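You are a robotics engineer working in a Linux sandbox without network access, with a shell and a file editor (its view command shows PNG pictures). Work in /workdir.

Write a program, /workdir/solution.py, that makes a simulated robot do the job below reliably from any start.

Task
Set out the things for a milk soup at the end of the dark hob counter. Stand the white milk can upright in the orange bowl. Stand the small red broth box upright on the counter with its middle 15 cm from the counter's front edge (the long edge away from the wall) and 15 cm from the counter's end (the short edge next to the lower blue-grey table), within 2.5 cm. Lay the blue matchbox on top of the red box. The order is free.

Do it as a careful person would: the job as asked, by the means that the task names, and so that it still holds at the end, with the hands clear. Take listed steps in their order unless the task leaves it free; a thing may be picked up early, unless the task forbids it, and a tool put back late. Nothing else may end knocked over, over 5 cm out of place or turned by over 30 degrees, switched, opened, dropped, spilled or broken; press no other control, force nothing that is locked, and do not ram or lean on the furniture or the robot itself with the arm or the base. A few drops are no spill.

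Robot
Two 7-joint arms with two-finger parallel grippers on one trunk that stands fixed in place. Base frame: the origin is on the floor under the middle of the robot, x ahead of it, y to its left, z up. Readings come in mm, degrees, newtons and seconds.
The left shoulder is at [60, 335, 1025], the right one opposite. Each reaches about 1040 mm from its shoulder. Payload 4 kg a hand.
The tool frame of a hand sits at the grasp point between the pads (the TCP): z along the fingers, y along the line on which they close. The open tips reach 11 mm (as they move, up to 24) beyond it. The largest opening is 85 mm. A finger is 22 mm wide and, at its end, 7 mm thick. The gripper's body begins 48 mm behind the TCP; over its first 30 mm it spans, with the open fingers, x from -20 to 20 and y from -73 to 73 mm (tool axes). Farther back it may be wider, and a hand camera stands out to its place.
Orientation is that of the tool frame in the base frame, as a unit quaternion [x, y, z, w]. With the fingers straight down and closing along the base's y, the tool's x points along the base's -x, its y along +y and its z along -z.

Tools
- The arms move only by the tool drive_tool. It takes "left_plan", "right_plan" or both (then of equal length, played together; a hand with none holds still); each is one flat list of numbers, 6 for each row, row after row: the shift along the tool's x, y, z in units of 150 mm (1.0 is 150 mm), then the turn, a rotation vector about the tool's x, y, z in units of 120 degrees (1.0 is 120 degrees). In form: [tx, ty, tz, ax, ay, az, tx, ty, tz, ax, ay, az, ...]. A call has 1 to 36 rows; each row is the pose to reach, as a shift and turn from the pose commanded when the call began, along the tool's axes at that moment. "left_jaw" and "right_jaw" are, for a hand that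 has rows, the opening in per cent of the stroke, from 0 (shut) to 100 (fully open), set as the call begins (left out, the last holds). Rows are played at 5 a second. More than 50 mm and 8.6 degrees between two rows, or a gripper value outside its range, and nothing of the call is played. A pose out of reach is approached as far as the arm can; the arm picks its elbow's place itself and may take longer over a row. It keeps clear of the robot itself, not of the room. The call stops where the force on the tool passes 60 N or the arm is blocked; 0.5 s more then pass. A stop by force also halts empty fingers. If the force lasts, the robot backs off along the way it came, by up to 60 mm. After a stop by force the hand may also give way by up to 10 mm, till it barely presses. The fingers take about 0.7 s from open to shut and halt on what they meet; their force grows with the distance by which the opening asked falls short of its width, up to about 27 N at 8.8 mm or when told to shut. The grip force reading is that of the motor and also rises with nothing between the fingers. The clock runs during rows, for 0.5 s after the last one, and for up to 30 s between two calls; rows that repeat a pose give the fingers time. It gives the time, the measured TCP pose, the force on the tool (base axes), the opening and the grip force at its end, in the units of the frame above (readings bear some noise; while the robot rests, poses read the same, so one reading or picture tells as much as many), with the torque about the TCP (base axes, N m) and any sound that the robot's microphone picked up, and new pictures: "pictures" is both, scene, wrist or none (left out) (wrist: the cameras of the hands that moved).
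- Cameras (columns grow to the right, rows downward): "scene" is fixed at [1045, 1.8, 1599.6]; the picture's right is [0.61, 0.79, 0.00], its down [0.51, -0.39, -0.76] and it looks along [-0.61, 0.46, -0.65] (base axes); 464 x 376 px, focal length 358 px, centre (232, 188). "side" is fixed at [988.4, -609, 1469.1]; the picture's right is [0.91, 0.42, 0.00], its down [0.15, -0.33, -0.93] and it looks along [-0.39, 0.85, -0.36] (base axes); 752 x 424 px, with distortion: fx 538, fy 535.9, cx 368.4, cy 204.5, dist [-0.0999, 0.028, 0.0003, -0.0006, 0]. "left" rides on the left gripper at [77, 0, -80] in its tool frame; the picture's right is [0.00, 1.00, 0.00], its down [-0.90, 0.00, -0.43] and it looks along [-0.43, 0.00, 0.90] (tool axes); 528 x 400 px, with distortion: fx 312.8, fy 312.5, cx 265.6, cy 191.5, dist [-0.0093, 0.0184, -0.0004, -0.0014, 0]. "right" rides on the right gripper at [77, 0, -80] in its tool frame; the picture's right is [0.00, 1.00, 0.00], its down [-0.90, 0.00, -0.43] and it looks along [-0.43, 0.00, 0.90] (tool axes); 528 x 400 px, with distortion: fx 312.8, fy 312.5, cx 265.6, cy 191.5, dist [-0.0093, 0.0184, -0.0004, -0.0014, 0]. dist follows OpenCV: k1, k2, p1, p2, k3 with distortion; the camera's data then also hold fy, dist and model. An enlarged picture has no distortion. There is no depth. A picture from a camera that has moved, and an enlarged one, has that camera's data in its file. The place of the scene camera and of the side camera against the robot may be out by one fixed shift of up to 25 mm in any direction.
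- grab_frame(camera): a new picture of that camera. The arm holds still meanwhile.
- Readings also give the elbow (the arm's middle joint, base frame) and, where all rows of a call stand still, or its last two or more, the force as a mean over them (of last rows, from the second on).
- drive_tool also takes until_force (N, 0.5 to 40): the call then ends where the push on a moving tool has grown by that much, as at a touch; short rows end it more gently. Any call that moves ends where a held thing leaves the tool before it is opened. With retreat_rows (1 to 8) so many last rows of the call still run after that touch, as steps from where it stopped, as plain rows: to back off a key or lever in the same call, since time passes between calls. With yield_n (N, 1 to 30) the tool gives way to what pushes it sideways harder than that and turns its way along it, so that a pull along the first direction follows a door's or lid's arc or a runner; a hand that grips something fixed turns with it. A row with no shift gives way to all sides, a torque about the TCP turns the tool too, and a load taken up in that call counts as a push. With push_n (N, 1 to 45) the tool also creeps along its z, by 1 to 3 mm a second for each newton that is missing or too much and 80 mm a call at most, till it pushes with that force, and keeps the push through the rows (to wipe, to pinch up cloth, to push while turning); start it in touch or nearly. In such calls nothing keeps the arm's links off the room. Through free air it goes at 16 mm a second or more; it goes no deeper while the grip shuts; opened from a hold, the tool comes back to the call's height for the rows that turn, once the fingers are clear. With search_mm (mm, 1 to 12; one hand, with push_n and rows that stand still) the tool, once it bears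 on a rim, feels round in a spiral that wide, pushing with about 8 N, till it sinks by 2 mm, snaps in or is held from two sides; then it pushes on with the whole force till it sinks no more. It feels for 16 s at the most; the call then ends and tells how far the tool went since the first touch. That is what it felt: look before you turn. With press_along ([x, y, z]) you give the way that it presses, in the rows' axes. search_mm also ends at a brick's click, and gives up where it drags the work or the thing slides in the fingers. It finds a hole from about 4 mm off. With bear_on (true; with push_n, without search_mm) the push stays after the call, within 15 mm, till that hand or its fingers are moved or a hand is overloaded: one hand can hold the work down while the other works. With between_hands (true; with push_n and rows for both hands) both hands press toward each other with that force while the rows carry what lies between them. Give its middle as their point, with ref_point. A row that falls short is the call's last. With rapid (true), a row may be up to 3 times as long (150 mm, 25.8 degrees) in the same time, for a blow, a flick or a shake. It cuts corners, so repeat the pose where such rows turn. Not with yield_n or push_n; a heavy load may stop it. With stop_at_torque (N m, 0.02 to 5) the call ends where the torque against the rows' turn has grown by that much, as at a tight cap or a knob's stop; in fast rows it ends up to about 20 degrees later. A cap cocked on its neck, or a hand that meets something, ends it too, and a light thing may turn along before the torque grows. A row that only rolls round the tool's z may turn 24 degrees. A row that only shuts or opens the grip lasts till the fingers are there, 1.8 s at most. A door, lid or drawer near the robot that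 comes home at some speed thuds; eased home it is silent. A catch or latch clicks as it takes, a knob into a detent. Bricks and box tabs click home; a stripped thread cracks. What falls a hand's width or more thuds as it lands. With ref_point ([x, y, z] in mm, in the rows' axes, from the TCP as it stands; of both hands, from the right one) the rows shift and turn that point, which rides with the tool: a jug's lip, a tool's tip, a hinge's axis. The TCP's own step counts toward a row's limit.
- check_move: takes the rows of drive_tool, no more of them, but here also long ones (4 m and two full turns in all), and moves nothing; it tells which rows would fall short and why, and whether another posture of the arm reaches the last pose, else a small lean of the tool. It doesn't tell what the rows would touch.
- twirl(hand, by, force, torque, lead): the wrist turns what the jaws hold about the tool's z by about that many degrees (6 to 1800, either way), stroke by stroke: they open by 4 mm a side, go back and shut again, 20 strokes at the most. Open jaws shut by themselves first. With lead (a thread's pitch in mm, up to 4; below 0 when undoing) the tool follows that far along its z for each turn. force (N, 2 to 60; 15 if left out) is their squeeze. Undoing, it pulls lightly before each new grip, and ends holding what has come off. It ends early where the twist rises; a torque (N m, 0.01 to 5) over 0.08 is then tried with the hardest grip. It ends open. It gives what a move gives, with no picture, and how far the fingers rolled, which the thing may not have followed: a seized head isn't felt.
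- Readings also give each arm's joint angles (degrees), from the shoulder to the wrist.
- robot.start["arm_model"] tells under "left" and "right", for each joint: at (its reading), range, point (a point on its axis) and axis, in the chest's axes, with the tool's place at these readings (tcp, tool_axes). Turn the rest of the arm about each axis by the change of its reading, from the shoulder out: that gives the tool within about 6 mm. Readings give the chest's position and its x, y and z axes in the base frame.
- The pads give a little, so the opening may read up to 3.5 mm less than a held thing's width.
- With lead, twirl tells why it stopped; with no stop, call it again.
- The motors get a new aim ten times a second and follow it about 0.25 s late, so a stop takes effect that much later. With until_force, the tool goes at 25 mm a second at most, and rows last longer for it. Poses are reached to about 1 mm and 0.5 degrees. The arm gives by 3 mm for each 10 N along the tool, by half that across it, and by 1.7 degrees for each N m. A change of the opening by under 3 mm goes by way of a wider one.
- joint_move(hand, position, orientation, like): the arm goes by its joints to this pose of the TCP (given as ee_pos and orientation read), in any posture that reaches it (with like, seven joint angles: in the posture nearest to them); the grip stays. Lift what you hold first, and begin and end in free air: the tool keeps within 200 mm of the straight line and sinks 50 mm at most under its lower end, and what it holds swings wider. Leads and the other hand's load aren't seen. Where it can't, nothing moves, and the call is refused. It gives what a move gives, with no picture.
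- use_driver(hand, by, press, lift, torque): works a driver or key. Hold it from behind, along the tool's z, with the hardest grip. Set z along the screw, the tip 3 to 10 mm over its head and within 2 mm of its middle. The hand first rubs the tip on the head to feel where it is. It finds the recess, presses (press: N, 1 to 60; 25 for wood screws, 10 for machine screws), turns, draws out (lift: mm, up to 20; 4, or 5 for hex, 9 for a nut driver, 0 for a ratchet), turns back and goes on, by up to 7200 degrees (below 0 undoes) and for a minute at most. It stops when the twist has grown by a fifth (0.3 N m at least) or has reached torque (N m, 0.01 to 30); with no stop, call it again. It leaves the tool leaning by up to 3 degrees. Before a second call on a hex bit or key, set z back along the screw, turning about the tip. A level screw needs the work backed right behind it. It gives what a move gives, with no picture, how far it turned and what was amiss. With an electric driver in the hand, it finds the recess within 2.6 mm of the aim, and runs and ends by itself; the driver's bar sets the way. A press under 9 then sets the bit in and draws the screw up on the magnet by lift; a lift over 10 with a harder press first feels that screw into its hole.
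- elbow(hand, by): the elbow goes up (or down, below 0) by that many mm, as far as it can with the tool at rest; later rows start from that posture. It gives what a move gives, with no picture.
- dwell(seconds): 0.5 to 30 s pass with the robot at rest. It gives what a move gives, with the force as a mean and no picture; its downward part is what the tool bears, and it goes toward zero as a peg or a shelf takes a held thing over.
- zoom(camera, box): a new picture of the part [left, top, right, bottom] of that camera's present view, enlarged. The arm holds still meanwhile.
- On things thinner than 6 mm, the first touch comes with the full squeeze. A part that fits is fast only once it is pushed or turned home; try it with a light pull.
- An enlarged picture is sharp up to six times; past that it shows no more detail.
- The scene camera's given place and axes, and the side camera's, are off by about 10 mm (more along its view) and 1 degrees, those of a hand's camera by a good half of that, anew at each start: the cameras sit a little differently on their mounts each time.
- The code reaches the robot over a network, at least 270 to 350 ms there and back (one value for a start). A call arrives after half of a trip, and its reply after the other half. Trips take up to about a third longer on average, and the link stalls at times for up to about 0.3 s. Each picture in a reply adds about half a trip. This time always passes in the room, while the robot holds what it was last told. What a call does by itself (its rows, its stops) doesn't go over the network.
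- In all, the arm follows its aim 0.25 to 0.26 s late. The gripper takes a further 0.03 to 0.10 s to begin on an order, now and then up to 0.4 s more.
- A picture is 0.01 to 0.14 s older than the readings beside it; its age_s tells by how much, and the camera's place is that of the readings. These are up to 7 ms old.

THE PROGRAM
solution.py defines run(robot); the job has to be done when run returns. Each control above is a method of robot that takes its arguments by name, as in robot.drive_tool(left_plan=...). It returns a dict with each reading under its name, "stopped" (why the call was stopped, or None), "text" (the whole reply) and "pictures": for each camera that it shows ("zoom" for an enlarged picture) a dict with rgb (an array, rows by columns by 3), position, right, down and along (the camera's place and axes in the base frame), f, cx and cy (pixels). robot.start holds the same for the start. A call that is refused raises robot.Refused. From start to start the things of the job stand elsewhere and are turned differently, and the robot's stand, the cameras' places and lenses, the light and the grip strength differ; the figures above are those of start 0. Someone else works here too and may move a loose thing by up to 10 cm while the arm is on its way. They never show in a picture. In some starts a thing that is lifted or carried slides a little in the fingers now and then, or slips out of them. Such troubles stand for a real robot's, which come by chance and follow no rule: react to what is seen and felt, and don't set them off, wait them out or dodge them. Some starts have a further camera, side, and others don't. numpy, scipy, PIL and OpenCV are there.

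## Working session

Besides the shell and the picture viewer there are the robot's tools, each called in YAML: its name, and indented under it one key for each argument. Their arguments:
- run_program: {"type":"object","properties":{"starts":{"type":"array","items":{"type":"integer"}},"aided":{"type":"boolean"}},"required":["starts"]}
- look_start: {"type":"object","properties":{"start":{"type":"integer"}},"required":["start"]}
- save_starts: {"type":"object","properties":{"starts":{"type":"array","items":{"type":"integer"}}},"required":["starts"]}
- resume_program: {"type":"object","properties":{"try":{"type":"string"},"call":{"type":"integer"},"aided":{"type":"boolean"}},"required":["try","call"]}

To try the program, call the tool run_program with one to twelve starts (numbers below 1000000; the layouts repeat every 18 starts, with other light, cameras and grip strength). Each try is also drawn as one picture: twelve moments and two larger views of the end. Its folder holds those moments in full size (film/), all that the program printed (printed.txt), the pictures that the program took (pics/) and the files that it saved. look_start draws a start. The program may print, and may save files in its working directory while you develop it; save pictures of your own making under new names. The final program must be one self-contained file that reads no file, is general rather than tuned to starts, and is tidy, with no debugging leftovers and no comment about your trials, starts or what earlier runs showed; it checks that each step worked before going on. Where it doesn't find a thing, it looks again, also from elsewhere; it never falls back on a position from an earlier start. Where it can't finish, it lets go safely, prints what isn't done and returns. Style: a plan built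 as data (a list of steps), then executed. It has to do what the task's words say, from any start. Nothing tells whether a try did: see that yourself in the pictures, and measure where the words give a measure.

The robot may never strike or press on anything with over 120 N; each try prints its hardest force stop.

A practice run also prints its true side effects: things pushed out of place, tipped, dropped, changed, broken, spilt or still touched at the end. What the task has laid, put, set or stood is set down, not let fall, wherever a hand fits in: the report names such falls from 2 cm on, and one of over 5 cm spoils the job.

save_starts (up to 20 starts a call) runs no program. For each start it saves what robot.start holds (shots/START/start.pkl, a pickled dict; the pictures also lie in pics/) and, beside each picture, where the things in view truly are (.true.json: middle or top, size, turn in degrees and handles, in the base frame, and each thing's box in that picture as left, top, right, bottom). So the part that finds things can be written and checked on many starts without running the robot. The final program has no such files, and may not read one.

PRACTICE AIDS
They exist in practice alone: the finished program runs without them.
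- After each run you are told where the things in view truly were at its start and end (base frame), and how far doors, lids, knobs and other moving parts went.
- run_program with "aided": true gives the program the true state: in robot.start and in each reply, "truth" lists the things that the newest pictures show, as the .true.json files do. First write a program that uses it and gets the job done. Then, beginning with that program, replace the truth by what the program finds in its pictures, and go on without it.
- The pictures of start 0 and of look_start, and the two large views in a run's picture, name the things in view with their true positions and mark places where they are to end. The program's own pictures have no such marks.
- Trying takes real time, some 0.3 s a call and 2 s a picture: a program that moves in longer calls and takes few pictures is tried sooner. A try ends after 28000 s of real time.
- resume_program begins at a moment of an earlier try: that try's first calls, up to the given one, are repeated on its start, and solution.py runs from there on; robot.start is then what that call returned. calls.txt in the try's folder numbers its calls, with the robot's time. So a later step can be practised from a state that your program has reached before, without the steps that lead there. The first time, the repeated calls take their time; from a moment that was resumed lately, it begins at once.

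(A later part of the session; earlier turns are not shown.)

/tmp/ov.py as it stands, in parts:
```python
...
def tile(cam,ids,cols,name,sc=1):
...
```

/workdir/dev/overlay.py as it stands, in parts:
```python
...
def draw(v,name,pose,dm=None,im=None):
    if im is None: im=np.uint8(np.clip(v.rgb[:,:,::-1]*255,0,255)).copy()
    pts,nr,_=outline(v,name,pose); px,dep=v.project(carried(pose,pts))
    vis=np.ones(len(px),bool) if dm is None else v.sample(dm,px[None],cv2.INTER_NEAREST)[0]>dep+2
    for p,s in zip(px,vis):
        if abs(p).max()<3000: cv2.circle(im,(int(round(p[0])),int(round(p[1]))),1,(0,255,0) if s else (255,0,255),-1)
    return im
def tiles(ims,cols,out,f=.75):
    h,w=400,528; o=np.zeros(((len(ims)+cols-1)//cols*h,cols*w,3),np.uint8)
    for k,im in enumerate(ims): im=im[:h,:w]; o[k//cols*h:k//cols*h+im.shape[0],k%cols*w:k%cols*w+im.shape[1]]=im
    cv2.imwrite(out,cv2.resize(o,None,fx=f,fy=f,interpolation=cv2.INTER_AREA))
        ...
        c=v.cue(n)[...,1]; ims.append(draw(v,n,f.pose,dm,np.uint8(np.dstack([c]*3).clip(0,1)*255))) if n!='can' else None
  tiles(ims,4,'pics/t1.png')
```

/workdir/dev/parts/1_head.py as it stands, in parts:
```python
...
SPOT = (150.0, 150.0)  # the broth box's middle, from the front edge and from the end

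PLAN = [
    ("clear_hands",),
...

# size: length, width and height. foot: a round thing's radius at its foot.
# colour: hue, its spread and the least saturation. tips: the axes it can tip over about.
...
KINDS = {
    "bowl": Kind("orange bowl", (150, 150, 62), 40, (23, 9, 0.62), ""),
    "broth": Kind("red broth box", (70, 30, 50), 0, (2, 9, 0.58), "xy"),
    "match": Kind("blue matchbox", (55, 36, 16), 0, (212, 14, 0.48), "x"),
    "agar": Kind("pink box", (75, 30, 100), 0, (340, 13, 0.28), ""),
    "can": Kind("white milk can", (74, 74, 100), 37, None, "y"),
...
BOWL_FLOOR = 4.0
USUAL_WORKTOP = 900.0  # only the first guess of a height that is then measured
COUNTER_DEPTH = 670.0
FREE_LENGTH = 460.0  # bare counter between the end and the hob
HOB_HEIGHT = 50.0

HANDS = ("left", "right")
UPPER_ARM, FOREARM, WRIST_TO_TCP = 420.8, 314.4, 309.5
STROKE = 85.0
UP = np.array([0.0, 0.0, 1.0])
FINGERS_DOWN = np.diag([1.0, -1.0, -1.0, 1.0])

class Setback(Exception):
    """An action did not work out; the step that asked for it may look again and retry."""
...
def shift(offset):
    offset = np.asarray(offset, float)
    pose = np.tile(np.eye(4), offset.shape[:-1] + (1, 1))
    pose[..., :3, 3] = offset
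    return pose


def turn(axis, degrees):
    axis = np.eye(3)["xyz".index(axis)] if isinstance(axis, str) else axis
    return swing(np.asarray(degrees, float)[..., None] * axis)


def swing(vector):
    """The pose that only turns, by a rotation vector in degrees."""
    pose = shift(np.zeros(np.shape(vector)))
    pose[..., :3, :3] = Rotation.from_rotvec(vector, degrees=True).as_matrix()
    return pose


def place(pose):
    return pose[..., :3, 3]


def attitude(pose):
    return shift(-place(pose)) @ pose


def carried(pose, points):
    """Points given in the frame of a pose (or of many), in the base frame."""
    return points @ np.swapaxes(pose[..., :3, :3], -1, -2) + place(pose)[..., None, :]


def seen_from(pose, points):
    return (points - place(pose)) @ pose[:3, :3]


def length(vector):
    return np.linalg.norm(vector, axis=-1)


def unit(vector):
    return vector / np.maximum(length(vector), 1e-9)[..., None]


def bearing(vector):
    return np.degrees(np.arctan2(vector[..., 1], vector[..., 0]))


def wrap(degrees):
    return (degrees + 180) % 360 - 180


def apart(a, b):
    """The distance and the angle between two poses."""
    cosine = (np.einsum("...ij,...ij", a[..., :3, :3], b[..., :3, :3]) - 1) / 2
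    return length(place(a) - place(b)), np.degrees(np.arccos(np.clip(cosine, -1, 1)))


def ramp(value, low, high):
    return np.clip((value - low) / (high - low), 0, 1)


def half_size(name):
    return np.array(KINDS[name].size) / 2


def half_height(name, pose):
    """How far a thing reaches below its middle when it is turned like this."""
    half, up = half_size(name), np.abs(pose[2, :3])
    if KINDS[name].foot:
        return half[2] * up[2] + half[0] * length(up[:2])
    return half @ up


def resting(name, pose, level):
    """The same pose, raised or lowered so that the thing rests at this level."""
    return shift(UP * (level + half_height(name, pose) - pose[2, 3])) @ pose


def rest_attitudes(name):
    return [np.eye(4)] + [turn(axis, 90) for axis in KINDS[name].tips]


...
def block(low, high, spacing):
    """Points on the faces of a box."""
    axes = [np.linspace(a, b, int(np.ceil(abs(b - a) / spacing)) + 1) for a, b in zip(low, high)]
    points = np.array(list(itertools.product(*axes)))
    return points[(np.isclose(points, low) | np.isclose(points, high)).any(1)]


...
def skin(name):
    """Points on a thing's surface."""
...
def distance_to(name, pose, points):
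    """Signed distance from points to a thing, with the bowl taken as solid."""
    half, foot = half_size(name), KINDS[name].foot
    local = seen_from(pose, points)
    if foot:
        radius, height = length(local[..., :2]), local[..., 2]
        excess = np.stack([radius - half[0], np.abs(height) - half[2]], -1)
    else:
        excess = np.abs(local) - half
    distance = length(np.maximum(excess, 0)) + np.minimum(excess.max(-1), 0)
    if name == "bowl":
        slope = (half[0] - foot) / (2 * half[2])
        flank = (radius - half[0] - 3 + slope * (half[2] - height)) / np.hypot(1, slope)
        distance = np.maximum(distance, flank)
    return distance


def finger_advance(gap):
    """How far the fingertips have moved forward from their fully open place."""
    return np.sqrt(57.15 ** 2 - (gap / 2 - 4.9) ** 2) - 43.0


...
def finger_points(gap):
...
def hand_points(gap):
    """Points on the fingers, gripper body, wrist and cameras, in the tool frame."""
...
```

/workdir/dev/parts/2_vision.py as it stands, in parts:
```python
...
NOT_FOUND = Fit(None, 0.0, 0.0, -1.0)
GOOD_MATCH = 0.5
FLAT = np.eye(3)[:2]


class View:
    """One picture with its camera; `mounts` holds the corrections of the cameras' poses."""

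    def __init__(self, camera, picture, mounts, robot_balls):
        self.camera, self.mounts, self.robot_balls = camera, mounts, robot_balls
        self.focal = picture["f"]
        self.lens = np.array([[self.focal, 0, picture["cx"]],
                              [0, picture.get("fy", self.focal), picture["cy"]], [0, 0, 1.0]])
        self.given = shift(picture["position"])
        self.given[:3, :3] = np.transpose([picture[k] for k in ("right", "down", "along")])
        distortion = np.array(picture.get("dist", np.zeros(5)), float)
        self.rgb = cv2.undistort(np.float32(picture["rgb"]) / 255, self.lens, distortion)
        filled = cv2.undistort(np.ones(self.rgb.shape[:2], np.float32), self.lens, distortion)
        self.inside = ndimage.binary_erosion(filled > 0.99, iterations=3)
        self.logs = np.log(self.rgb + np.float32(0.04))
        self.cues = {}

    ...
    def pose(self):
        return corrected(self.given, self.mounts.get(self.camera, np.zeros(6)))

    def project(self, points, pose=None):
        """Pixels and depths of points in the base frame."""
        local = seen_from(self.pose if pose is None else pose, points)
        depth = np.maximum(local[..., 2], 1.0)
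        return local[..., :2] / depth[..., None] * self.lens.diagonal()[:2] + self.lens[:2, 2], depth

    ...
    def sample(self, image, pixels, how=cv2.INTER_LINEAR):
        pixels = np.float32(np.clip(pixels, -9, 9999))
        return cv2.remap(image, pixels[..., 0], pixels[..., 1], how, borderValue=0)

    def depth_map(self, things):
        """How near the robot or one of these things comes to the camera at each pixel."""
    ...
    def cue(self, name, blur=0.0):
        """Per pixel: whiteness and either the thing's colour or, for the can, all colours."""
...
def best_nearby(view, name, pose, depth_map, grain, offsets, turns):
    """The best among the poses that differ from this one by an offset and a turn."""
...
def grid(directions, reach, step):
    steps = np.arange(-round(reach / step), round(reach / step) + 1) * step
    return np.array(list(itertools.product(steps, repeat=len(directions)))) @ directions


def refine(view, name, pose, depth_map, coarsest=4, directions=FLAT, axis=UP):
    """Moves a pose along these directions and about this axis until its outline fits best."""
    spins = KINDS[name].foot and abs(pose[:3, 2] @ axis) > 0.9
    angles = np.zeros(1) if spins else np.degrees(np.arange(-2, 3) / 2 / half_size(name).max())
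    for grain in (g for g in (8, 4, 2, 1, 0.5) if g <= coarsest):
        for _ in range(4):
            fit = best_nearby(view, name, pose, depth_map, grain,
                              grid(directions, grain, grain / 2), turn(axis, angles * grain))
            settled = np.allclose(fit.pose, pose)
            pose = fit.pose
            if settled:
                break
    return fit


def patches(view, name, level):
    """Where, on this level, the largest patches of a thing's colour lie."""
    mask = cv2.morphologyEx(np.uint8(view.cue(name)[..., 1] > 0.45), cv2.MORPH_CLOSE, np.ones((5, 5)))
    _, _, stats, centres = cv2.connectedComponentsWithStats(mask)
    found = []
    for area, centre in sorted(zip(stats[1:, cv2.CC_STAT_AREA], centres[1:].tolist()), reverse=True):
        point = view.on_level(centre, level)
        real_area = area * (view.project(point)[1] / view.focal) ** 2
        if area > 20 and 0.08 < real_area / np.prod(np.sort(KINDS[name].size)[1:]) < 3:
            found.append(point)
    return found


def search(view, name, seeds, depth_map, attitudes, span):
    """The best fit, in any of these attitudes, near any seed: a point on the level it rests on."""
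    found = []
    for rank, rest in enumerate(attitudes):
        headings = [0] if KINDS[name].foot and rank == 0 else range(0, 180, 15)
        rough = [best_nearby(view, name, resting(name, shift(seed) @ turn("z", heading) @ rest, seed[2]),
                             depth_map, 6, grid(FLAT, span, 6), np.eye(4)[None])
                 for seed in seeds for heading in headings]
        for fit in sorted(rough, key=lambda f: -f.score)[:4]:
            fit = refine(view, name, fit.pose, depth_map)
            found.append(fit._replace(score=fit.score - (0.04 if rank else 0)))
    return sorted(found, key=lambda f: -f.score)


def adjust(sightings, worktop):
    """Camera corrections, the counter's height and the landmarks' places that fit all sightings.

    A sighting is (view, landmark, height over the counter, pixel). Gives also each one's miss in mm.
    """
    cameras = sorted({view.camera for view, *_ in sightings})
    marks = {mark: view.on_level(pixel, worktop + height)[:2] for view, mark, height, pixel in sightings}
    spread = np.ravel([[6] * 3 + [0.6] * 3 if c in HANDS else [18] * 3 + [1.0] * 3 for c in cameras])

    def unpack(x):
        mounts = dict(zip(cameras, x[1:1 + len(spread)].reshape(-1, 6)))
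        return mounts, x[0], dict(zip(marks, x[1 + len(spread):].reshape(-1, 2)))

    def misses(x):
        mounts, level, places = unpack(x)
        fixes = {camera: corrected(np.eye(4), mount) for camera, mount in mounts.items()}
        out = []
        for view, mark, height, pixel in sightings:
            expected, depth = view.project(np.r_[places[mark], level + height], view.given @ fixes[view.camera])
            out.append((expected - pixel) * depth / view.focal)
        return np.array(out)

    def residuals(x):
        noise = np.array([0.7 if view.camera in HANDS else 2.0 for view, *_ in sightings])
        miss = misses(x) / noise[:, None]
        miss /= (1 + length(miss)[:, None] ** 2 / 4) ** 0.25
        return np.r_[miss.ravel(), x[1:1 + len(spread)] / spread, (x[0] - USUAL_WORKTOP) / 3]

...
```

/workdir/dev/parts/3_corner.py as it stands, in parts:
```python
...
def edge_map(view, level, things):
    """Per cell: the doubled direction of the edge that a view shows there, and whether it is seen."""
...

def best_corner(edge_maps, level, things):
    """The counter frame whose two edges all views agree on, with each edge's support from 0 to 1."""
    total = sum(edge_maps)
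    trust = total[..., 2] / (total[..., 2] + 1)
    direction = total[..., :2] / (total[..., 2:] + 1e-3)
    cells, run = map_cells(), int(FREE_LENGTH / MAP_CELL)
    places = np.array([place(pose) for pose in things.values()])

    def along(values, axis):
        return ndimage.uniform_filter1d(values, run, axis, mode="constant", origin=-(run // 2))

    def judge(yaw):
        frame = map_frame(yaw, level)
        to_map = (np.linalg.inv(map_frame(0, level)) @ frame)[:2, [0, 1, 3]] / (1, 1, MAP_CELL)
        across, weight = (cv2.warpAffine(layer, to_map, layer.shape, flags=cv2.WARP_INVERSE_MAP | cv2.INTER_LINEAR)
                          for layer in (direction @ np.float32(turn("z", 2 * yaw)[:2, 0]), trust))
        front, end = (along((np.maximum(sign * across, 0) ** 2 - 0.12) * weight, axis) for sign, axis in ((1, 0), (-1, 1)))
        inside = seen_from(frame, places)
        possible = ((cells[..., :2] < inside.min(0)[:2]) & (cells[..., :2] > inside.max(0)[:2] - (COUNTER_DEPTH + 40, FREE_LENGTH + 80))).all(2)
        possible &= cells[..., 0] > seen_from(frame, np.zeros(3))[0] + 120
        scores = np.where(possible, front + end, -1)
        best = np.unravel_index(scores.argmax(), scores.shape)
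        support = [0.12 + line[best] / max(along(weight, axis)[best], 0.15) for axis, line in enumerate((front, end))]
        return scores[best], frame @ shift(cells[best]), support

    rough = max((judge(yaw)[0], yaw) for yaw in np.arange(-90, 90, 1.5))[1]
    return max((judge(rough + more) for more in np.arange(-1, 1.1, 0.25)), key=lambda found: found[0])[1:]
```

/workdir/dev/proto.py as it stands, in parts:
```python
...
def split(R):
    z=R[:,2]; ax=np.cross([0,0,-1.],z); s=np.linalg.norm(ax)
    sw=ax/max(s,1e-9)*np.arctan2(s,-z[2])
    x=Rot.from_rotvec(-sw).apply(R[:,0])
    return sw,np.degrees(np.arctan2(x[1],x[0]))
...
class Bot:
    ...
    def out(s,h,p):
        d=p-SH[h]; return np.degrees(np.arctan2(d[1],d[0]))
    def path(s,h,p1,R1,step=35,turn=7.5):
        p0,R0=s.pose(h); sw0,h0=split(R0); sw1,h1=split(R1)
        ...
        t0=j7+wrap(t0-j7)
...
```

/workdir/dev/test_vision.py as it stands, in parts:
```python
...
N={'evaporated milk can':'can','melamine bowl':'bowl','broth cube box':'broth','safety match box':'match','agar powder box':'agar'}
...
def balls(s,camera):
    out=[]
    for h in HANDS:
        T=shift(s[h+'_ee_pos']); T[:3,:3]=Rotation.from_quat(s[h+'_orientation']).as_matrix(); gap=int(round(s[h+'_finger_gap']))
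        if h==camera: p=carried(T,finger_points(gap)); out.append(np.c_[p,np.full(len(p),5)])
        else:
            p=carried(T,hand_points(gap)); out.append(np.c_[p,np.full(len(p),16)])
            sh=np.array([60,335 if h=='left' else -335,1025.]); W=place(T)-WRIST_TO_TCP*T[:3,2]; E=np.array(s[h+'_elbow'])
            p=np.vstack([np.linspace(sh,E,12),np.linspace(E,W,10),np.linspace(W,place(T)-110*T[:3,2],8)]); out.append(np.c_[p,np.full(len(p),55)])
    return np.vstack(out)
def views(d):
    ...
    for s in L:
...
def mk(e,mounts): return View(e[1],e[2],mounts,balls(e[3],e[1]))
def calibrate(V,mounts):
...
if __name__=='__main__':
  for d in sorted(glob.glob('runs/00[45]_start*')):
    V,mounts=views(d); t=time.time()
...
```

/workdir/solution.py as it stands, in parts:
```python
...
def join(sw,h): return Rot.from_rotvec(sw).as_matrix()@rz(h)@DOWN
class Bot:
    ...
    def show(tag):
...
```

```bash
cd /workdir; cat > dev/test_hand.py <<'EOF'
import sys; sys.path.insert(0,'dev')
from test_vision import *
from overlay import draw,tiles
def tool(s,h):
    T=shift(s[h+'_ee_pos']); T[:3,:3]=Rotation.from_quat(s[h+'_orientation']).as_matrix(); return T
ims=[]
for d in sorted(glob.glob('runs/00[45]_start*')):
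    V,mounts=views(d); top,pl,miss,sight=calibrate(V,mounts); out=[]
    for e in V:
        tag=e[0].split()
        if e[1] not in HANDS or not tag or tag[0] not in('shut','lift','over','touch'): continue
        n=tag[1]; T=e[4]; v=mk(e,mounts); dm=v.depth_map({}); H=tool(e[3],e[1])
        if e[3][e[1]+'_finger_gap']<20: continue
        tr=[t for t in e[3]['truth'] if N.get(t['name'])==n]
        if not tr: continue
        if tag[0]=='shut': held=np.linalg.inv(H)@T[n]; h0=place(held); out.append('\n   '+n)
        f=refine(v,n,H@held,dm,4,H[:3,[0,2]].T,H[:3,1]); new=np.linalg.inv(H)@f.pose
        slide=seen_from(H,place(T[n]))-h0; E=place(f.pose)-place(T[n])
        out.append('%s sl%.0f,%.0f/%d err%.0f,%.0f,%.0f/%.0f m%d s%d|'%(tag[0][0],slide[0],slide[2],tr[0]['tilt'],*E,np.degrees(np.arccos(min(1,f.pose[2,2]))),f.match*10,f.seen*10))
        if length(slide)>3.5 or length(E)>8: im=draw(v,n,f.pose,dm); cv2.putText(im,d[-7:]+' '+e[0],(5,15),0,.5,(0,255,255)); ims.append(im)
        held=new
    print(d[-7:],*out,flush=True)
tiles(ims[:20],5,'pics/t1.png',.6)
EOF
python dev/test_hand.py
```

```text
_start0 
   can s sl-0,0/0 err-9,-3,6/19 m7 s8| l sl0,0/0 err-8,-2,6/17 m7 s9| o sl0,0/0 err-6,-4,7/17 m8 s8| t sl-0,1/0 err-9,-6,13/22 m8 s8| 
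   broth s sl0,-0/0 err2,2,10/10 m5 s6| l sl-0,0/0 err2,3,11/10 m5 s6| o sl1,5/1 err3,-0,8/1 m9 s5| t sl-0,4/1 err4,-0,8/1 m8 s5| 
   match s sl-0,0/0 err-0,2,8/2 m7 s6| l sl-0,0/0 err0,4,11/0 m7 s6| o sl1,7/1 err4,-1,8/4 m7 s6| t sl1,7/2 err-1,-0,2/1 m8 s5|
start10 
   can s sl0,-0/0 err0,0,3/2 m9 s8| l sl-0,0/0 err0,0,3/2 m9 s8| o sl0,-1/0 err1,0,0/3 m9 s8| t sl-0,-1/0 err2,0,0/1 m9 s8| 
   broth s sl-0,-0/0 err-5,0,-9/9 m6 s3| l sl0,-0/0 err-12,-0,2/31 m7 s3| o sl1,0/0 err-3,3,-0/74 m6 s3| t sl0,-0/0 err7,-6,3/86 m7 s7| 
   match s sl-0,0/1 err-2,1,3/3 m6 s5| l sl1,-0/1 err-1,1,2/1 m8 s5| o sl-0,-0/0 err-1,0,3/0 m8 s5| t sl-0,-0/0 err-1,1,3/0 m8 s5|
_start5 
   can s sl-0,0/0 err-6,-3,3/11 m8 s7| l sl-0,-1/0 err-17,-9,12/25 m6 s6| o sl-0,-0/0 err-19,-6,15/25 m7 s6| t sl-0,-0/0 err-13,-4,15/20 m8 s6| 
   broth s sl0,0/0 err-2,0,-8/3 m7 s3| l sl-0,0/0 err0,0,-5/8 m7 s4| o sl-0,-0/0 err-0,0,-13/7 m6 s5| t sl-1,-0/0 err-1,1,-15/5 m6 s5| 
   match s sl0,-0/0 err-1,0,1/3 m7 s5| l sl0,-1/1 err-0,0,1/1 m7 s5| o sl-0,-0/0 err2,-2,7/3 m8 s5| t sl0,-1/0 err2,-2,7/2 m8 s5|
_start1 
   can s sl-0,-0/0 err-7,8,8/19 m7 s5| l sl-22,18/0 err1,-0,25/8 m5 s9| o sl-23,18/0 err11,-6,24/5 m5 s9| t sl-22,18/0 err-4,2,29/15 m6 s8| 
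   broth s sl0,-0/0 err-3,0,-3/3 m9 s3| l sl0,1/0 err-4,-0,-1/4 m9 s3| o sl-3,5/5 err-7,7,9/32 m8 s3| t sl-3,7/7 err1,-0,7/75 m6 s4| 
   match s sl-0,0/0 err-1,2,3/1 m6 s5| l sl0,0/0 err1,-1,5/12 m7 s5| o sl-0,0/0 err2,-2,8/2 m8 s5| t sl-0,3/0 err1,-1,7/3 m8 s5|
start11 
   can s sl-0,-0/0 err-10,-3,6/20 m7 s8| l sl0,0/0 err-5,-1,1/14 m8 s10| o sl-0,-1/0 err-4,0,1/13 m7 s10| t sl0,-0/0 err-7,1,2/17 m8 s9| 
   broth s sl-0,0/0 err1,0,8/1 m7 s4| l sl-0,0/0 err1,0,12/38 m5 s5| o sl-0,0/0 err-7,-2,-5/56 m6 s5| t sl-0,0/0 err-7,-3,-5/53 m4 s6| 
   match s sl0,-0/0 err-8,3,-2/13 m5 s5| l sl1,0/0 err-2,1,0/1 m6 s5| o sl0,-0/0 err-2,-1,0/1 m6 s5| t sl-0,-0/1 err0,-0,4/2 m6 s5|
start12 
   can s sl0,-0/0 err-6,1,1/11 m8 s5| l sl0,-0/0 err-7,1,6/10 m9 s5| o sl-0,-0/0 err-8,11,9/21 m8 s5| t sl0,0/0 err-8,11,8/21 m8 s5| 
   broth s sl0,-0/0 err2,0,3/5 m3 s4| l sl0,0/0 err-5,-1,-4/50 m4 s4| o sl0,1/0 err0,-0,-10/94 m8 s4| t sl0,0/0 err6,-6,-8/104 m6 s6| 
   match s sl-0,-0/0 err-4,4,1/11 m4 s6| l sl-0,-0/0 err0,-1,-0/0 m5 s6| o sl0,0/0 err-0,0,-1/2 m8 s5| t sl0,-0/0 err-1,1,0/1 m5 s6|
start13 
   can s sl0,-0/0 err-5,-1,-0/14 m9 s9| l sl0,0/0 err-4,-0,-6/20 m6 s9| o sl1,1/0 err-4,-3,-6/20 m6 s10| t sl0,0/0 err-3,-3,-6/21 m6 s10| 
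   match s sl0,0/1 err0,0,-2/0 m8 s5| l sl-0,-1/0 err-0,0,-3/1 m8 s5| o sl-0,-1/0 err-1,-0,-7/13 m7 s5| t sl-0,-0/0 err-1,-0,-5/3 m7 s5|
start14 
   can s sl-0,-0/0 err-1,-0,3/11 m8 s8| l sl-0,0/0 err-0,-0,7/11 m8 s9| o sl-0,0/0 err-3,-0,4/12 m9 s7| t sl0,0/0 err-3,0,9/11 m9 s7| 
   broth s sl-0,0/0 err3,0,3/9 m4 s6| l sl0,-0/0 err-2,1,-1/12 m4 s6| o sl0,0/0 err2,-0,-5/10 m6 s5| t sl1,0/1 err-2,3,-9/30 m5 s5| 
   match s sl-0,0/0 err-4,-3,0/4 m6 s5| l sl1,0/0 err-3,-2,2/0 m7 s5| o sl0,-0/0 err-2,1,2/2 m6 s5| t sl0,-0/0 err-2,1,2/0 m7 s5|
_start2 
   can s sl0,0/0 err-4,-1,4/2 m9 s8| l sl-0,0/1 err-4,-1,4/3 m9 s7| o sl-0,-0/0 err-2,-0,6/2 m9 s8| t sl-1,-1/0 err-1,-0,3/1 m9 s8| 
   broth s sl0,0/0 err3,0,10/0 m5 s4| l sl0,0/1 err-0,0,3/1 m5 s4| o sl-0,-0/0 err3,-3,15/41 m5 s5| t sl0,0/1 err2,-2,1/90 m7 s4|
_start3 
   can s sl0,-0/0 err3,-0,-0/3 m9 s10| l sl0,0/1 err0,-0,-0/6 m9 s9| o sl0,1/0 err-0,-1,1/5 m9 s9| t sl0,0/0 err0,-0,3/5 m9 s9| 
   broth s sl0,-0/0 err3,0,-10/2 m7 s5| l sl1,-0/0 err3,-0,-9/2 m7 s5| o sl1,0/0 err1,0,-9/4 m6 s5| t sl0,0/0 err2,1,-10/1 m7 s5| 
   match s sl0,-0/1 err-0,-0,-5/12 m6 s5| l sl-0,-1/1 err-1,-0,-6/11 m5 s5| o sl0,-1/0 err-3,1,-11/14 m8 s5| t sl0,-0/0 err-1,0,-7/12 m7 s5|
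_start4 
   can s sl0,0/0 err-8,4,-2/14 m6 s7| l sl0,-0/0 err-8,3,-1/13 m6 s7| o sl-2,0/1 err-8,8,0/18 m6 s6| t sl-4,2/1 err-6,7,5/16 m7 s6| 
   broth s sl-0,-0/0 err-11,-0,-15/0 m5 s5| l sl0,-0/0 err-1,0,-13/23 m5 s5| o sl0,5/1 err-3,3,-3/54 m5 s6| t sl0,4/1 err-2,1,-9/84 m6 s5| 
   match s sl0,-0/0 err-3,0,-2/8 m5 s5| l sl0,-1/0 err-1,1,-2/14 m6 s5| o sl-0,4/1 err1,-1,0/8 m6 s5| t sl0,5/1 err-3,2,-5/10 m6 s5|
_start6 
   can s sl-0,-0/0 err-12,-2,12/15 m9 s6| l sl-4,0/1 err-15,-2,15/20 m8 s5| o sl-4,0/1 err-19,-16,18/28 m7 s4| t sl-4,1/1 err-17,-16,20/31 m7 s5| 
   broth s sl0,0/0 err-7,-0,-19/7 m7 s4| l sl0,-1/1 err-5,0,-16/5 m7 s4| o sl-1,3/2 err-1,2,-9/2 m7 s5| t sl-0,2/2 err-4,4,-12/2 m7 s5| 
   match s sl0,-0/0 err-0,1,-5/5 m6 s5| l sl0,1/1 err-1,3,-7/0 m8 s5| o sl-1,2/1 err-0,-0,1/3 m8 s5| t sl-1,3/1 err-2,1,-4/1 m8 s5|
_start7 
   can s sl0,0/0 err-7,-0,0/15 m8 s8| l sl0,1/0 err-4,1,1/11 m8 s9| o sl0,0/0 err-1,-1,1/6 m9 s8| t sl-0,-0/0 err-2,-2,3/8 m9 s9| 
   match s sl-0,0/0 err-0,2,1/1 m6 s5| l sl0,-1/0 err-1,2,0/1 m7 s5| o sl-1,0/0 err-2,1,-7/1 m7 s5| t sl0,-0/0 err-3,0,-4/8 m5 s5|
_start8 
   can s sl-0,0/0 err-7,-1,8/17 m7 s10| l sl-0,-0/0 err-8,-1,8/19 m7 s10| o sl-0,-0/0 err-7,-1,8/19 m7 s10| t sl0,0/0 err-5,0,5/18 m7 s10| 
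   broth s sl-0,-0/0 err-5,-0,-7/4 m7 s3| l sl0,0/1 err-5,-1,-7/2 m7 s3| o sl-1,5/3 err-1,1,-8/1 m6 s5| t sl-1,5/3 err-1,0,-9/1 m6 s4| 
   match s sl0,-0/0 err-0,-0,9/3 m7 s5| l sl0,0/0 err-1,-0,6/1 m6 s5| o sl-0,-1/1 err1,-0,6/0 m8 s5| t sl0,-0/0 err0,-0,6/0 m7 s5|
_start9 
   can s sl-0,0/0 err-7,4,-1/17 m7 s6| l sl-0,0/0 err-15,9,11/24 m7 s5| o sl-0,-0/0 err-5,7,1/18 m7 s6| t sl-0,-0/0 err-5,6,-1/18 m7 s6| 
   broth s sl-0,0/0 err-1,-0,-16/12 m5 s5| l sl0,1/1 err-6,1,-3/28 m6 s4| o sl-0,0/0 err-2,2,-1/77 m6 s4| t sl-0,-0/0 err10,-8,-1/105 m5 s7| 
   match s sl0,0/0 err-1,-1,-1/1 m8 s5| l sl-0,0/0 err1,1,2/3 m8 s5| o sl-0,0/0 err1,-0,1/9 m7 s5| t sl-0,-0/0 err0,0,2/9 m7 s5|
```

View /workdir/pics/t1.png

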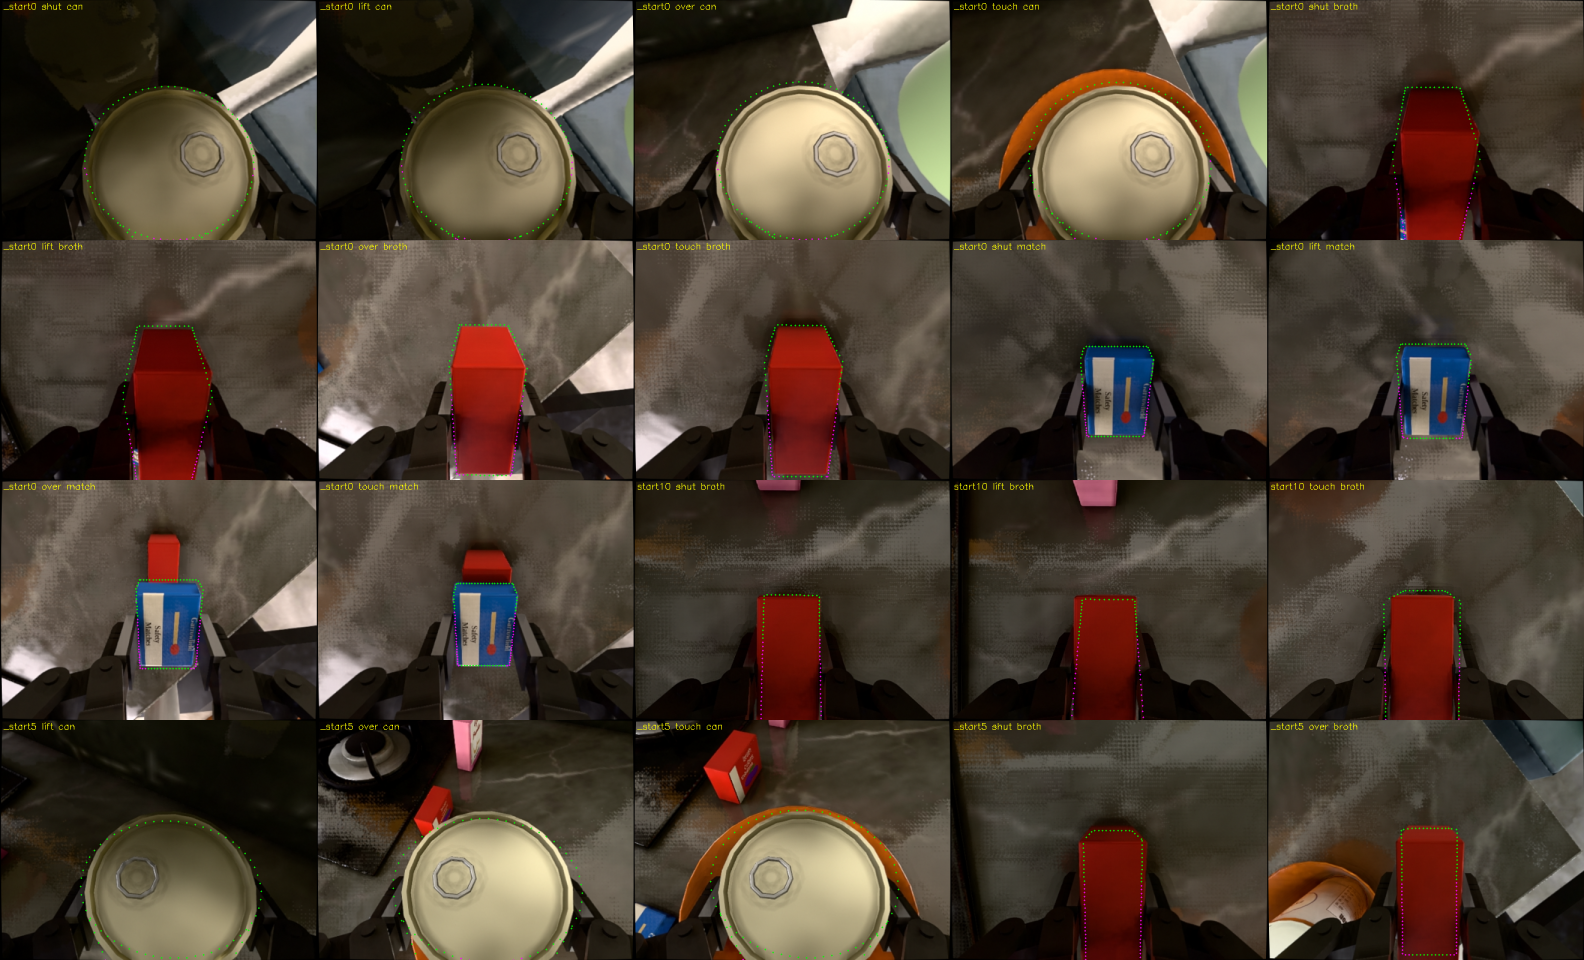

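```bash
cd /workdir; cat > dev/test_hand.py <<'EOF'
import sys; sys.path.insert(0,'dev')
from test_vision import *
def tool(s,h):
    T=shift(s[h+'_ee_pos']); T[:3,:3]=Rotation.from_quat(s[h+'_orientation']).as_matrix(); return T
for d in sorted(glob.glob('runs/00[45]_start*')):
    V,mounts=views(d); top,pl,miss,sight=calibrate(V,mounts); out=[]
    for e in V:
        tag=e[0].split()
        if e[1] not in HANDS or not tag or tag[0] not in('shut','lift','over','touch'): continue
        n=tag[1]; T=e[4]; v=mk(e,mounts); dm=v.depth_map({}); H=tool(e[3],e[1])
        if e[3][e[1]+'_finger_gap']<20: continue
        tr=[t for t in e[3]['truth'] if N.get(t['name'])==n]
        if not tr: continue
        if tag[0]=='shut': held=np.linalg.inv(H)@T[n]; out.append('| '+n)
        P=H@held
        f=best_nearby(v,n,P,dm,2,-UP*np.arange(-8,45.)[:,None],np.eye(4)[None])
        out.append('%.0f:%.0f(%d)'%(P[2,3]-T[n][2,3],P[2,3]-f.pose[2,3],f.match*10))
    print(d[-7:],*out,flush=True)
EOF
python dev/test_hand.py
```

```text
_start0 | can 0:-7(8) -0:-8(7) 0:-8(8) 0:-8(9) | broth 0:-2(5) 0:-1(6) 5:1(9) 4:0(9) | match 0:-5(7) 0:-5(8) 7:5(8) 7:4(8)
start10 | can -0:-1(9) 0:-1(9) -1:-3(9) -0:-2(9) | broth 0:-8(7) -0:-8(7) -0:-8(8) -0:-8(8) | match 0:-5(6) -0:-4(8) -0:-5(8) -0:-5(8)
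_start5 | can 0:-1(7) -0:-2(8) -0:8(7) 0:-3(8) | broth 0:-5(8) 0:13(7) -0:11(7) 0:11(7) | match -0:-4(7) -1:-1(7) -0:-2(8) -1:-3(8)
_start1 | can 0:5(7) 28:31(8) 29:29(8) 29:28(9) | broth 0:-8(8) 0:-8(8) 6:19(7) 7:19(8) | match 0:-6(6) 0:-5(8) 0:-5(8) 3:-3(8)
start11 | can 0:-2(9) -0:-2(9) -0:-4(8) -0:-2(9) | broth 0:3(6) 0:3(7) 0:3(8) 0:3(6) | match -0:-4(4) 0:-3(5) -0:-3(6) -0:-4(5)
start12 | can -0:-4(9) -0:-5(9) 0:-4(8) 0:-5(9) | broth 0:-1(4) 0:1(7) 1:1(9) 0:-1(7) | match -0:-1(4) -0:0(5) 0:0(7) -0:-1(5)
start13 | can -0:0(8) -0:-1(8) 0:15(6) 0:9(9) | match 0:2(8) -1:2(8) -1:2(7) -0:2(6)
start14 | can 0:-7(8) 0:-7(8) 0:-7(8) -0:-7(9) | broth 0:-6(5) -0:-6(5) 0:4(7) 0:-6(8) | match 0:-6(5) 0:-5(7) -0:-4(7) -0:-5(8)
_start2 | can -0:-1(8) 0:-1(9) 0:-3(9) 0:-3(8) | broth 0:-5(6) 0:-4(6) -0:-3(9) 0:-4(9)
_start3 | can -0:-3(8) -0:-3(8) 0:-4(8) -0:-4(8) | broth -0:17(8) -0:17(8) 0:17(8) 0:17(8) | match 0:3(6) -1:4(5) -1:4(7) -0:4(7)
_start4 | can 0:2(8) -0:0(7) 2:4(7) 4:-1(7) | broth 0:5(6) -0:5(6) 5:8(7) 4:7(6) | match -0:-3(4) -1:-2(5) 4:5(7) 5:4(6)
_start6 | can 0:-4(7) 3:1(7) 3:0(6) 4:-5(7) | broth 0:8(7) -1:8(7) 3:9(8) 2:9(8) | match -0:0(6) 1:1(7) 2:1(7) 3:1(7)
_start7 | can 0:-1(8) 0:-1(8) -0:-3(8) 0:0(9) | match 0:3(7) -1:3(7) 0:4(6) -0:0(4)
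_start8 | can 0:-8(9) -0:-8(9) -0:-7(8) 0:-8(9) | broth 0:-7(8) 0:-6(7) 5:13(8) 5:13(7) | match 0:-8(7) 0:-8(7) -0:-6(7) -0:-6(7)
_start9 | can 0:-3(8) 0:-3(8) 0:-3(7) -0:-4(8) | broth 0:-3(8) 1:-3(8) 0:-3(7) 0:13(6) | match 0:-1(8) 0:-1(8) 0:-3(7) -0:-3(7)
```

```bash
cd /workdir; cat > dev/parts/4_arms.py <<'EOF'


# ---------------------------------------------------------------- the arms

def to_state(pose):
    """Place, lean of the fingers from straight down (a rotation vector) and heading of a tool."""
    fingers = pose[..., :3, 2]
    lean = unit(np.cross(-UP, fingers)) * np.degrees(np.arccos(np.clip(-fingers[..., 2:], -1, 1)))
    heading = bearing((swing(-lean) @ pose)[..., :3, 0])
    return np.concatenate([place(pose), lean, heading[..., None]], -1)


def from_state(state):
    return shift(state[..., :3]) @ swing(state[..., 3:6]) @ turn("z", state[..., 6]) @ FINGERS_DOWN


def timed(states, step):
    """One state for each row along a path, starting and ending gently."""
    change = np.diff(states, axis=0)
    effort = np.maximum(length(change[:, :3]) / step, (length(change[:, 3:6]) + np.abs(change[:, 6])) / 7.5)
    run = np.r_[0, np.cumsum(effort + 1e-6)]
    count = int(np.ceil(run[-1])) + 3
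    speeds = np.minimum(1, np.minimum(np.arange(1, count + 1), np.arange(count, 0, -1)) * 0.4)
    moments = np.cumsum(speeds) / speeds.sum() * run[-1]
    return np.transpose([np.interp(moments, run, column) for column in states.T])


class Arms:
    """The robot's readings, cameras and plain moves."""

    def __init__(self, robot):
        self.robot, self.readings, self.mounts = robot, robot.start, {}
        self.fixed_cameras = [c for c in ("scene", "side") if c in robot.start["pictures"]]
        chest = np.array(robot.start["chest position"])
        self.shoulders = {hand: chest + (60, 335 * SIDE[hand], 0) for hand in HANDS}
        self.eyes = {hand: np.linalg.inv(self.pose(hand)) @ camera_pose(robot.start["pictures"][hand])
                     for hand in HANDS}

    def pose(self, hand):
        turned = Rotation.from_quat(self.readings[hand + "_orientation"]).as_rotvec(degrees=True)
        return shift(self.readings[hand + "_ee_pos"]) @ swing(turned)

    def gap(self, hand):
        return int(np.clip(round(self.readings[hand + "_finger_gap"]), 0, STROKE))

    def balls(self, camera):
        """Balls (x, y, z, radius) that cover the parts of the robot that may block a camera's view."""
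        parts = []
        for hand in HANDS:
            tool, elbow = self.pose(hand), self.readings[hand + "_elbow"]
            if hand == camera:
                parts.append((carried(tool, finger_points(self.gap(hand))), 5))
            else:
                wrist = carried(tool, -UP[None] * WRIST_TO_TCP)[0]
                parts += [(carried(tool, hand_points(self.gap(hand))), 16),
                          (np.linspace(self.shoulders[hand], elbow, 12), 55), (np.linspace(elbow, wrist, 10), 55)]
        return np.vstack([np.c_[points, np.full(len(points), radius)] for points, radius in parts])

    def view(self, camera):
        picture = self.robot.grab_frame(camera=camera)["pictures"][camera]
        return View(camera, picture, self.mounts, self.balls(camera))

    def strain(self, hand, tools):
        """How awkward these tool poses are for an arm: 0 is easy, from OUT_OF_REACH on they won't do."""
        fingers = tools[..., :3, 2]
        wrist = place(tools) - WRIST_TO_TCP * fingers - self.shoulders[hand]
        span, outward = length(wrist), unit(wrist)
        along = np.minimum((UPPER_ARM ** 2 - FOREARM ** 2 + span ** 2) / (2 * span), UPPER_ARM)[..., None]
        elbow = outward * along + unit(UP - outward * outward[..., 2:]) * np.sqrt(UPPER_ARM ** 2 - along ** 2)
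        bend = np.degrees(np.arccos(np.clip(np.sum(unit(wrist - elbow) * fingers, -1), -1, 1)))
        twist = np.abs(wrap(to_state(tools)[..., 6] - bearing(wrist)))
        across = -SIDE[hand] * tools[..., 1, 3]
        limits = ((span, 650, 725), (span, 390, 330), (bend, 98, 116), (bend, 30, 8), (twist, 90, 160), (across, 280, 380))
        return OUT_OF_REACH * sum(ramp(*limit) ** 3 for limit in limits) + (twist / 150) ** 2

    def line(self, hand, goal):
        """States from the tool's present pose to a goal, with the wrist never turned past its stop."""
        ends = to_state(np.array([self.pose(hand), goal]))
        outward = bearing(ends[:, :3] - self.shoulders[hand])
        twists = np.array([-SIDE[hand] * self.readings[hand + "_joint angles"][6], 0])
        if abs(wrap(ends[1, 6] - ends[0, 6])) < 10:
            twists[1] = twists[0]
        ends[:, 6] = outward + twists + wrap(ends[:, 6] - outward - twists)
        return np.linspace(*ends, int(length(ends[1, :3] - ends[0, :3]) / 15 + np.ptp(ends[:, 6]) / 15) + 3)

    def drive(self, hand, states, step, opening=None, touch=None, settle=2):
        """Follows a path; tells whether it ended early at a touch of that many newtons."""
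        poses = from_state(timed(states, step))
        poses = np.vstack([poses] + [poses[-1:]] * settle)
        options = {} if opening is None else {hand + "_jaw": float(min(100, 100 * opening / STROKE))}
        options.update({} if touch is None else {"until_force": touch})
        origin = self.pose(hand)
        for part in np.array_split(poses, max(len(poses) // 36, int(np.ptp(states[:, 6]) / 170)) + 1):
            moves = np.linalg.inv(origin) @ part
            rows = np.c_[place(moves) / 150, Rotation.from_matrix(moves[:, :3, :3]).as_rotvec(degrees=True) / 120]
            try:
                self.readings = self.robot.drive_tool(**{hand + "_plan": rows.ravel().tolist()}, **options)
            except self.robot.Refused as refusal:
                raise Setback(f"a move was refused: {refusal}")
            stopped = self.readings["stopped"]
            if stopped and touch and "as was asked" in stopped:
                return True
            if stopped:
                raise Setback(f"the {hand} hand was stopped: {stopped}")
            origin = part[-1]
        distance, angle = apart(self.pose(hand), origin)
        if distance > 8 or angle > 4:
            raise Setback(f"the {hand} hand fell short by {distance:.0f} mm and {angle:.0f} degrees")
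        return False

    def move(self, hand, goal, step, **options):
        return self.drive(hand, self.line(hand, goal), step, **options)

    def set_jaws(self, hand, opening):
        self.move(hand, self.pose(hand), 1, opening=opening)
EOF
cat > dev/parts/5_plan.py <<'EOF'


# ---------------------------------------------------------------- what is where

class Kitchen:
    """Where the counter and the things are believed to be."""

    def __init__(self):
        self.level, self.counter, self.things = USUAL_WORKTOP, None, {}

    def without(self, name):
        return {other: pose for other, pose in self.things.items() if other != name}

    def on_counter(self, point):
        if self.counter is None:
            return 200 < point[0] < 1150 and abs(point[1]) < 850
        x, y, _ = seen_from(self.counter, point)
        return -20 < x < COUNTER_DEPTH + 20 and -20 < y < FREE_LENGTH + 150

    def counter_places(self, xs, ys):
        return carried(self.counter, np.array(list(itertools.product(xs, ys, [0.0]))))

    def wall_room(self, points):
        if self.counter is None:
            return np.full(points.shape[:-2], np.inf)
        return COUNTER_DEPTH - seen_from(self.counter, points)[..., 0].max(-1)

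    def room(self, points, ignoring=None):
        """How far each set of points stays from the things, the hob and what stands past the end."""
        distances = [distance_to(name, pose, points) for name, pose in self.without(ignoring).items()]
        if self.counter is not None:
            x, y, z = np.moveaxis(seen_from(self.counter, points), -1, 0)
            distances += [np.maximum(z - HOB_HEIGHT, FREE_LENGTH - y), np.maximum(z - TABLE_CLUTTER, y + 40)]
        return np.min(distances, (0, -1)) if distances else np.full(points.shape[:-2], np.inf)

    def seat(self, where):
        """The middle of the surface that is to carry a thing."""
        if where == "spot":
            return self.counter @ shift((*SPOT, 0))
        pose = self.things[where]
        height = BOWL_FLOOR - half_height(where, pose) if where == "bowl" else half_height(where, pose)
        return shift(place(pose) + UP * height) @ turn("z", bearing(pose[:3, 0]))

    def goals(self, name, where):
        """The poses in which a thing may end there."""
        seat = self.seat(where)
        turns = turn("z", (0, 180) if name == "match" else range(0, 360, 15))
        if name == "match":
            turns = np.vstack([turns, turns @ turn("x", 180)])
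        return seat @ shift(UP * half_size(name)[2]) @ turns

    def rests_on(self, name, where, within):
        if name not in self.things or where not in self.things and where != "spot":
            return False
        pose = self.things[name]
        offset = place(pose) - UP * half_height(name, pose) - place(self.seat(where))
        return length(offset[:2]) < within and abs(offset[2]) < 6

    def in_place(self, name, where):
        return self.rests_on(name, where, TOLERANCE[where]) and abs(self.things[name][2, 2]) > 0.98

    def free_places(self, name):
        """Poses in which a thing can be set down for the time being, well away from all else."""
        spot = place(self.seat("spot"))
        points = [point for point in self.counter_places(range(100, 451, 70), range(90, 400, 70))
                  if name == "broth" or length(point - spot) > 120]
        points.sort(key=lambda point: -min(self.room(point[None] + UP * 50, name), 130))
        attitudes = [attitude(self.things[name])] + ([np.eye(4)] if self.things[name][2, 2] < 0.98 else [])
        return np.array([resting(name, shift(point) @ turn("z", heading) @ rest, self.level)
                         for point in points[:5] for heading in range(0, 360, 30) for rest in attitudes])

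    def find_in(self, view, name, near, reach=100):
        """A thing's best fit in a view: where it was, where its colour shows, or around a point."""
        blocked = view.depth_map(self.without(name))
        if KINDS[name].colour:
            lift = UP * half_size(name)[2]
            seeds, span = [point - lift for point in patches(view, name, self.level + lift[2])], 30
        else:
            seeds, span = np.r_[near[:2], self.level] + grid(FLAT, reach, 100), 48
        seeds = [seed for seed in seeds if self.on_counter(seed)]
        fits = search(view, name, seeds[:4] if KINDS[name].colour else seeds, blocked, rest_attitudes(name), span)
        carrier = {"can": "bowl", "match": "broth"}.get(name)
        if carrier in self.things:
            fits += search(view, name, [place(self.seat(carrier))], blocked, [np.eye(4)], 18)
        if name in self.things:
            fit = refine(view, name, self.things[name], blocked)
            fits.append(fit._replace(score=fit.score + 0.06))
        fit = max((fit for fit in fits if fit.seen > 0.25), key=lambda f: f.score, default=NOT_FOUND)
        if name == "broth" and fit.pose is not None and abs(fit.pose[2, 2]) < 0.5:
            fit = fit._replace(pose=right_way_up(view, fit.pose))
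        return fit

    def still_there(self, view, name):
        """False when a view shows that a thing is no longer where it was."""
        known = self.things[name]
        if best_nearby(view, name, known, view.depth_map(self.without(name)), 2, ZERO, NO_TURN).seen < 0.3:
            return True
        fit = self.find_in(view, name, place(known), reach=0)
        return fit.match > 0.35 and length(place(fit.pose) - place(known)) < 12

    def notice_changes(self, view, besides):
        """Follows the coloured things that a view shows clearly in a new place."""
        for name in KINDS:
            if name not in besides and KINDS[name].colour:
                fit = self.find_in(view, name, None)
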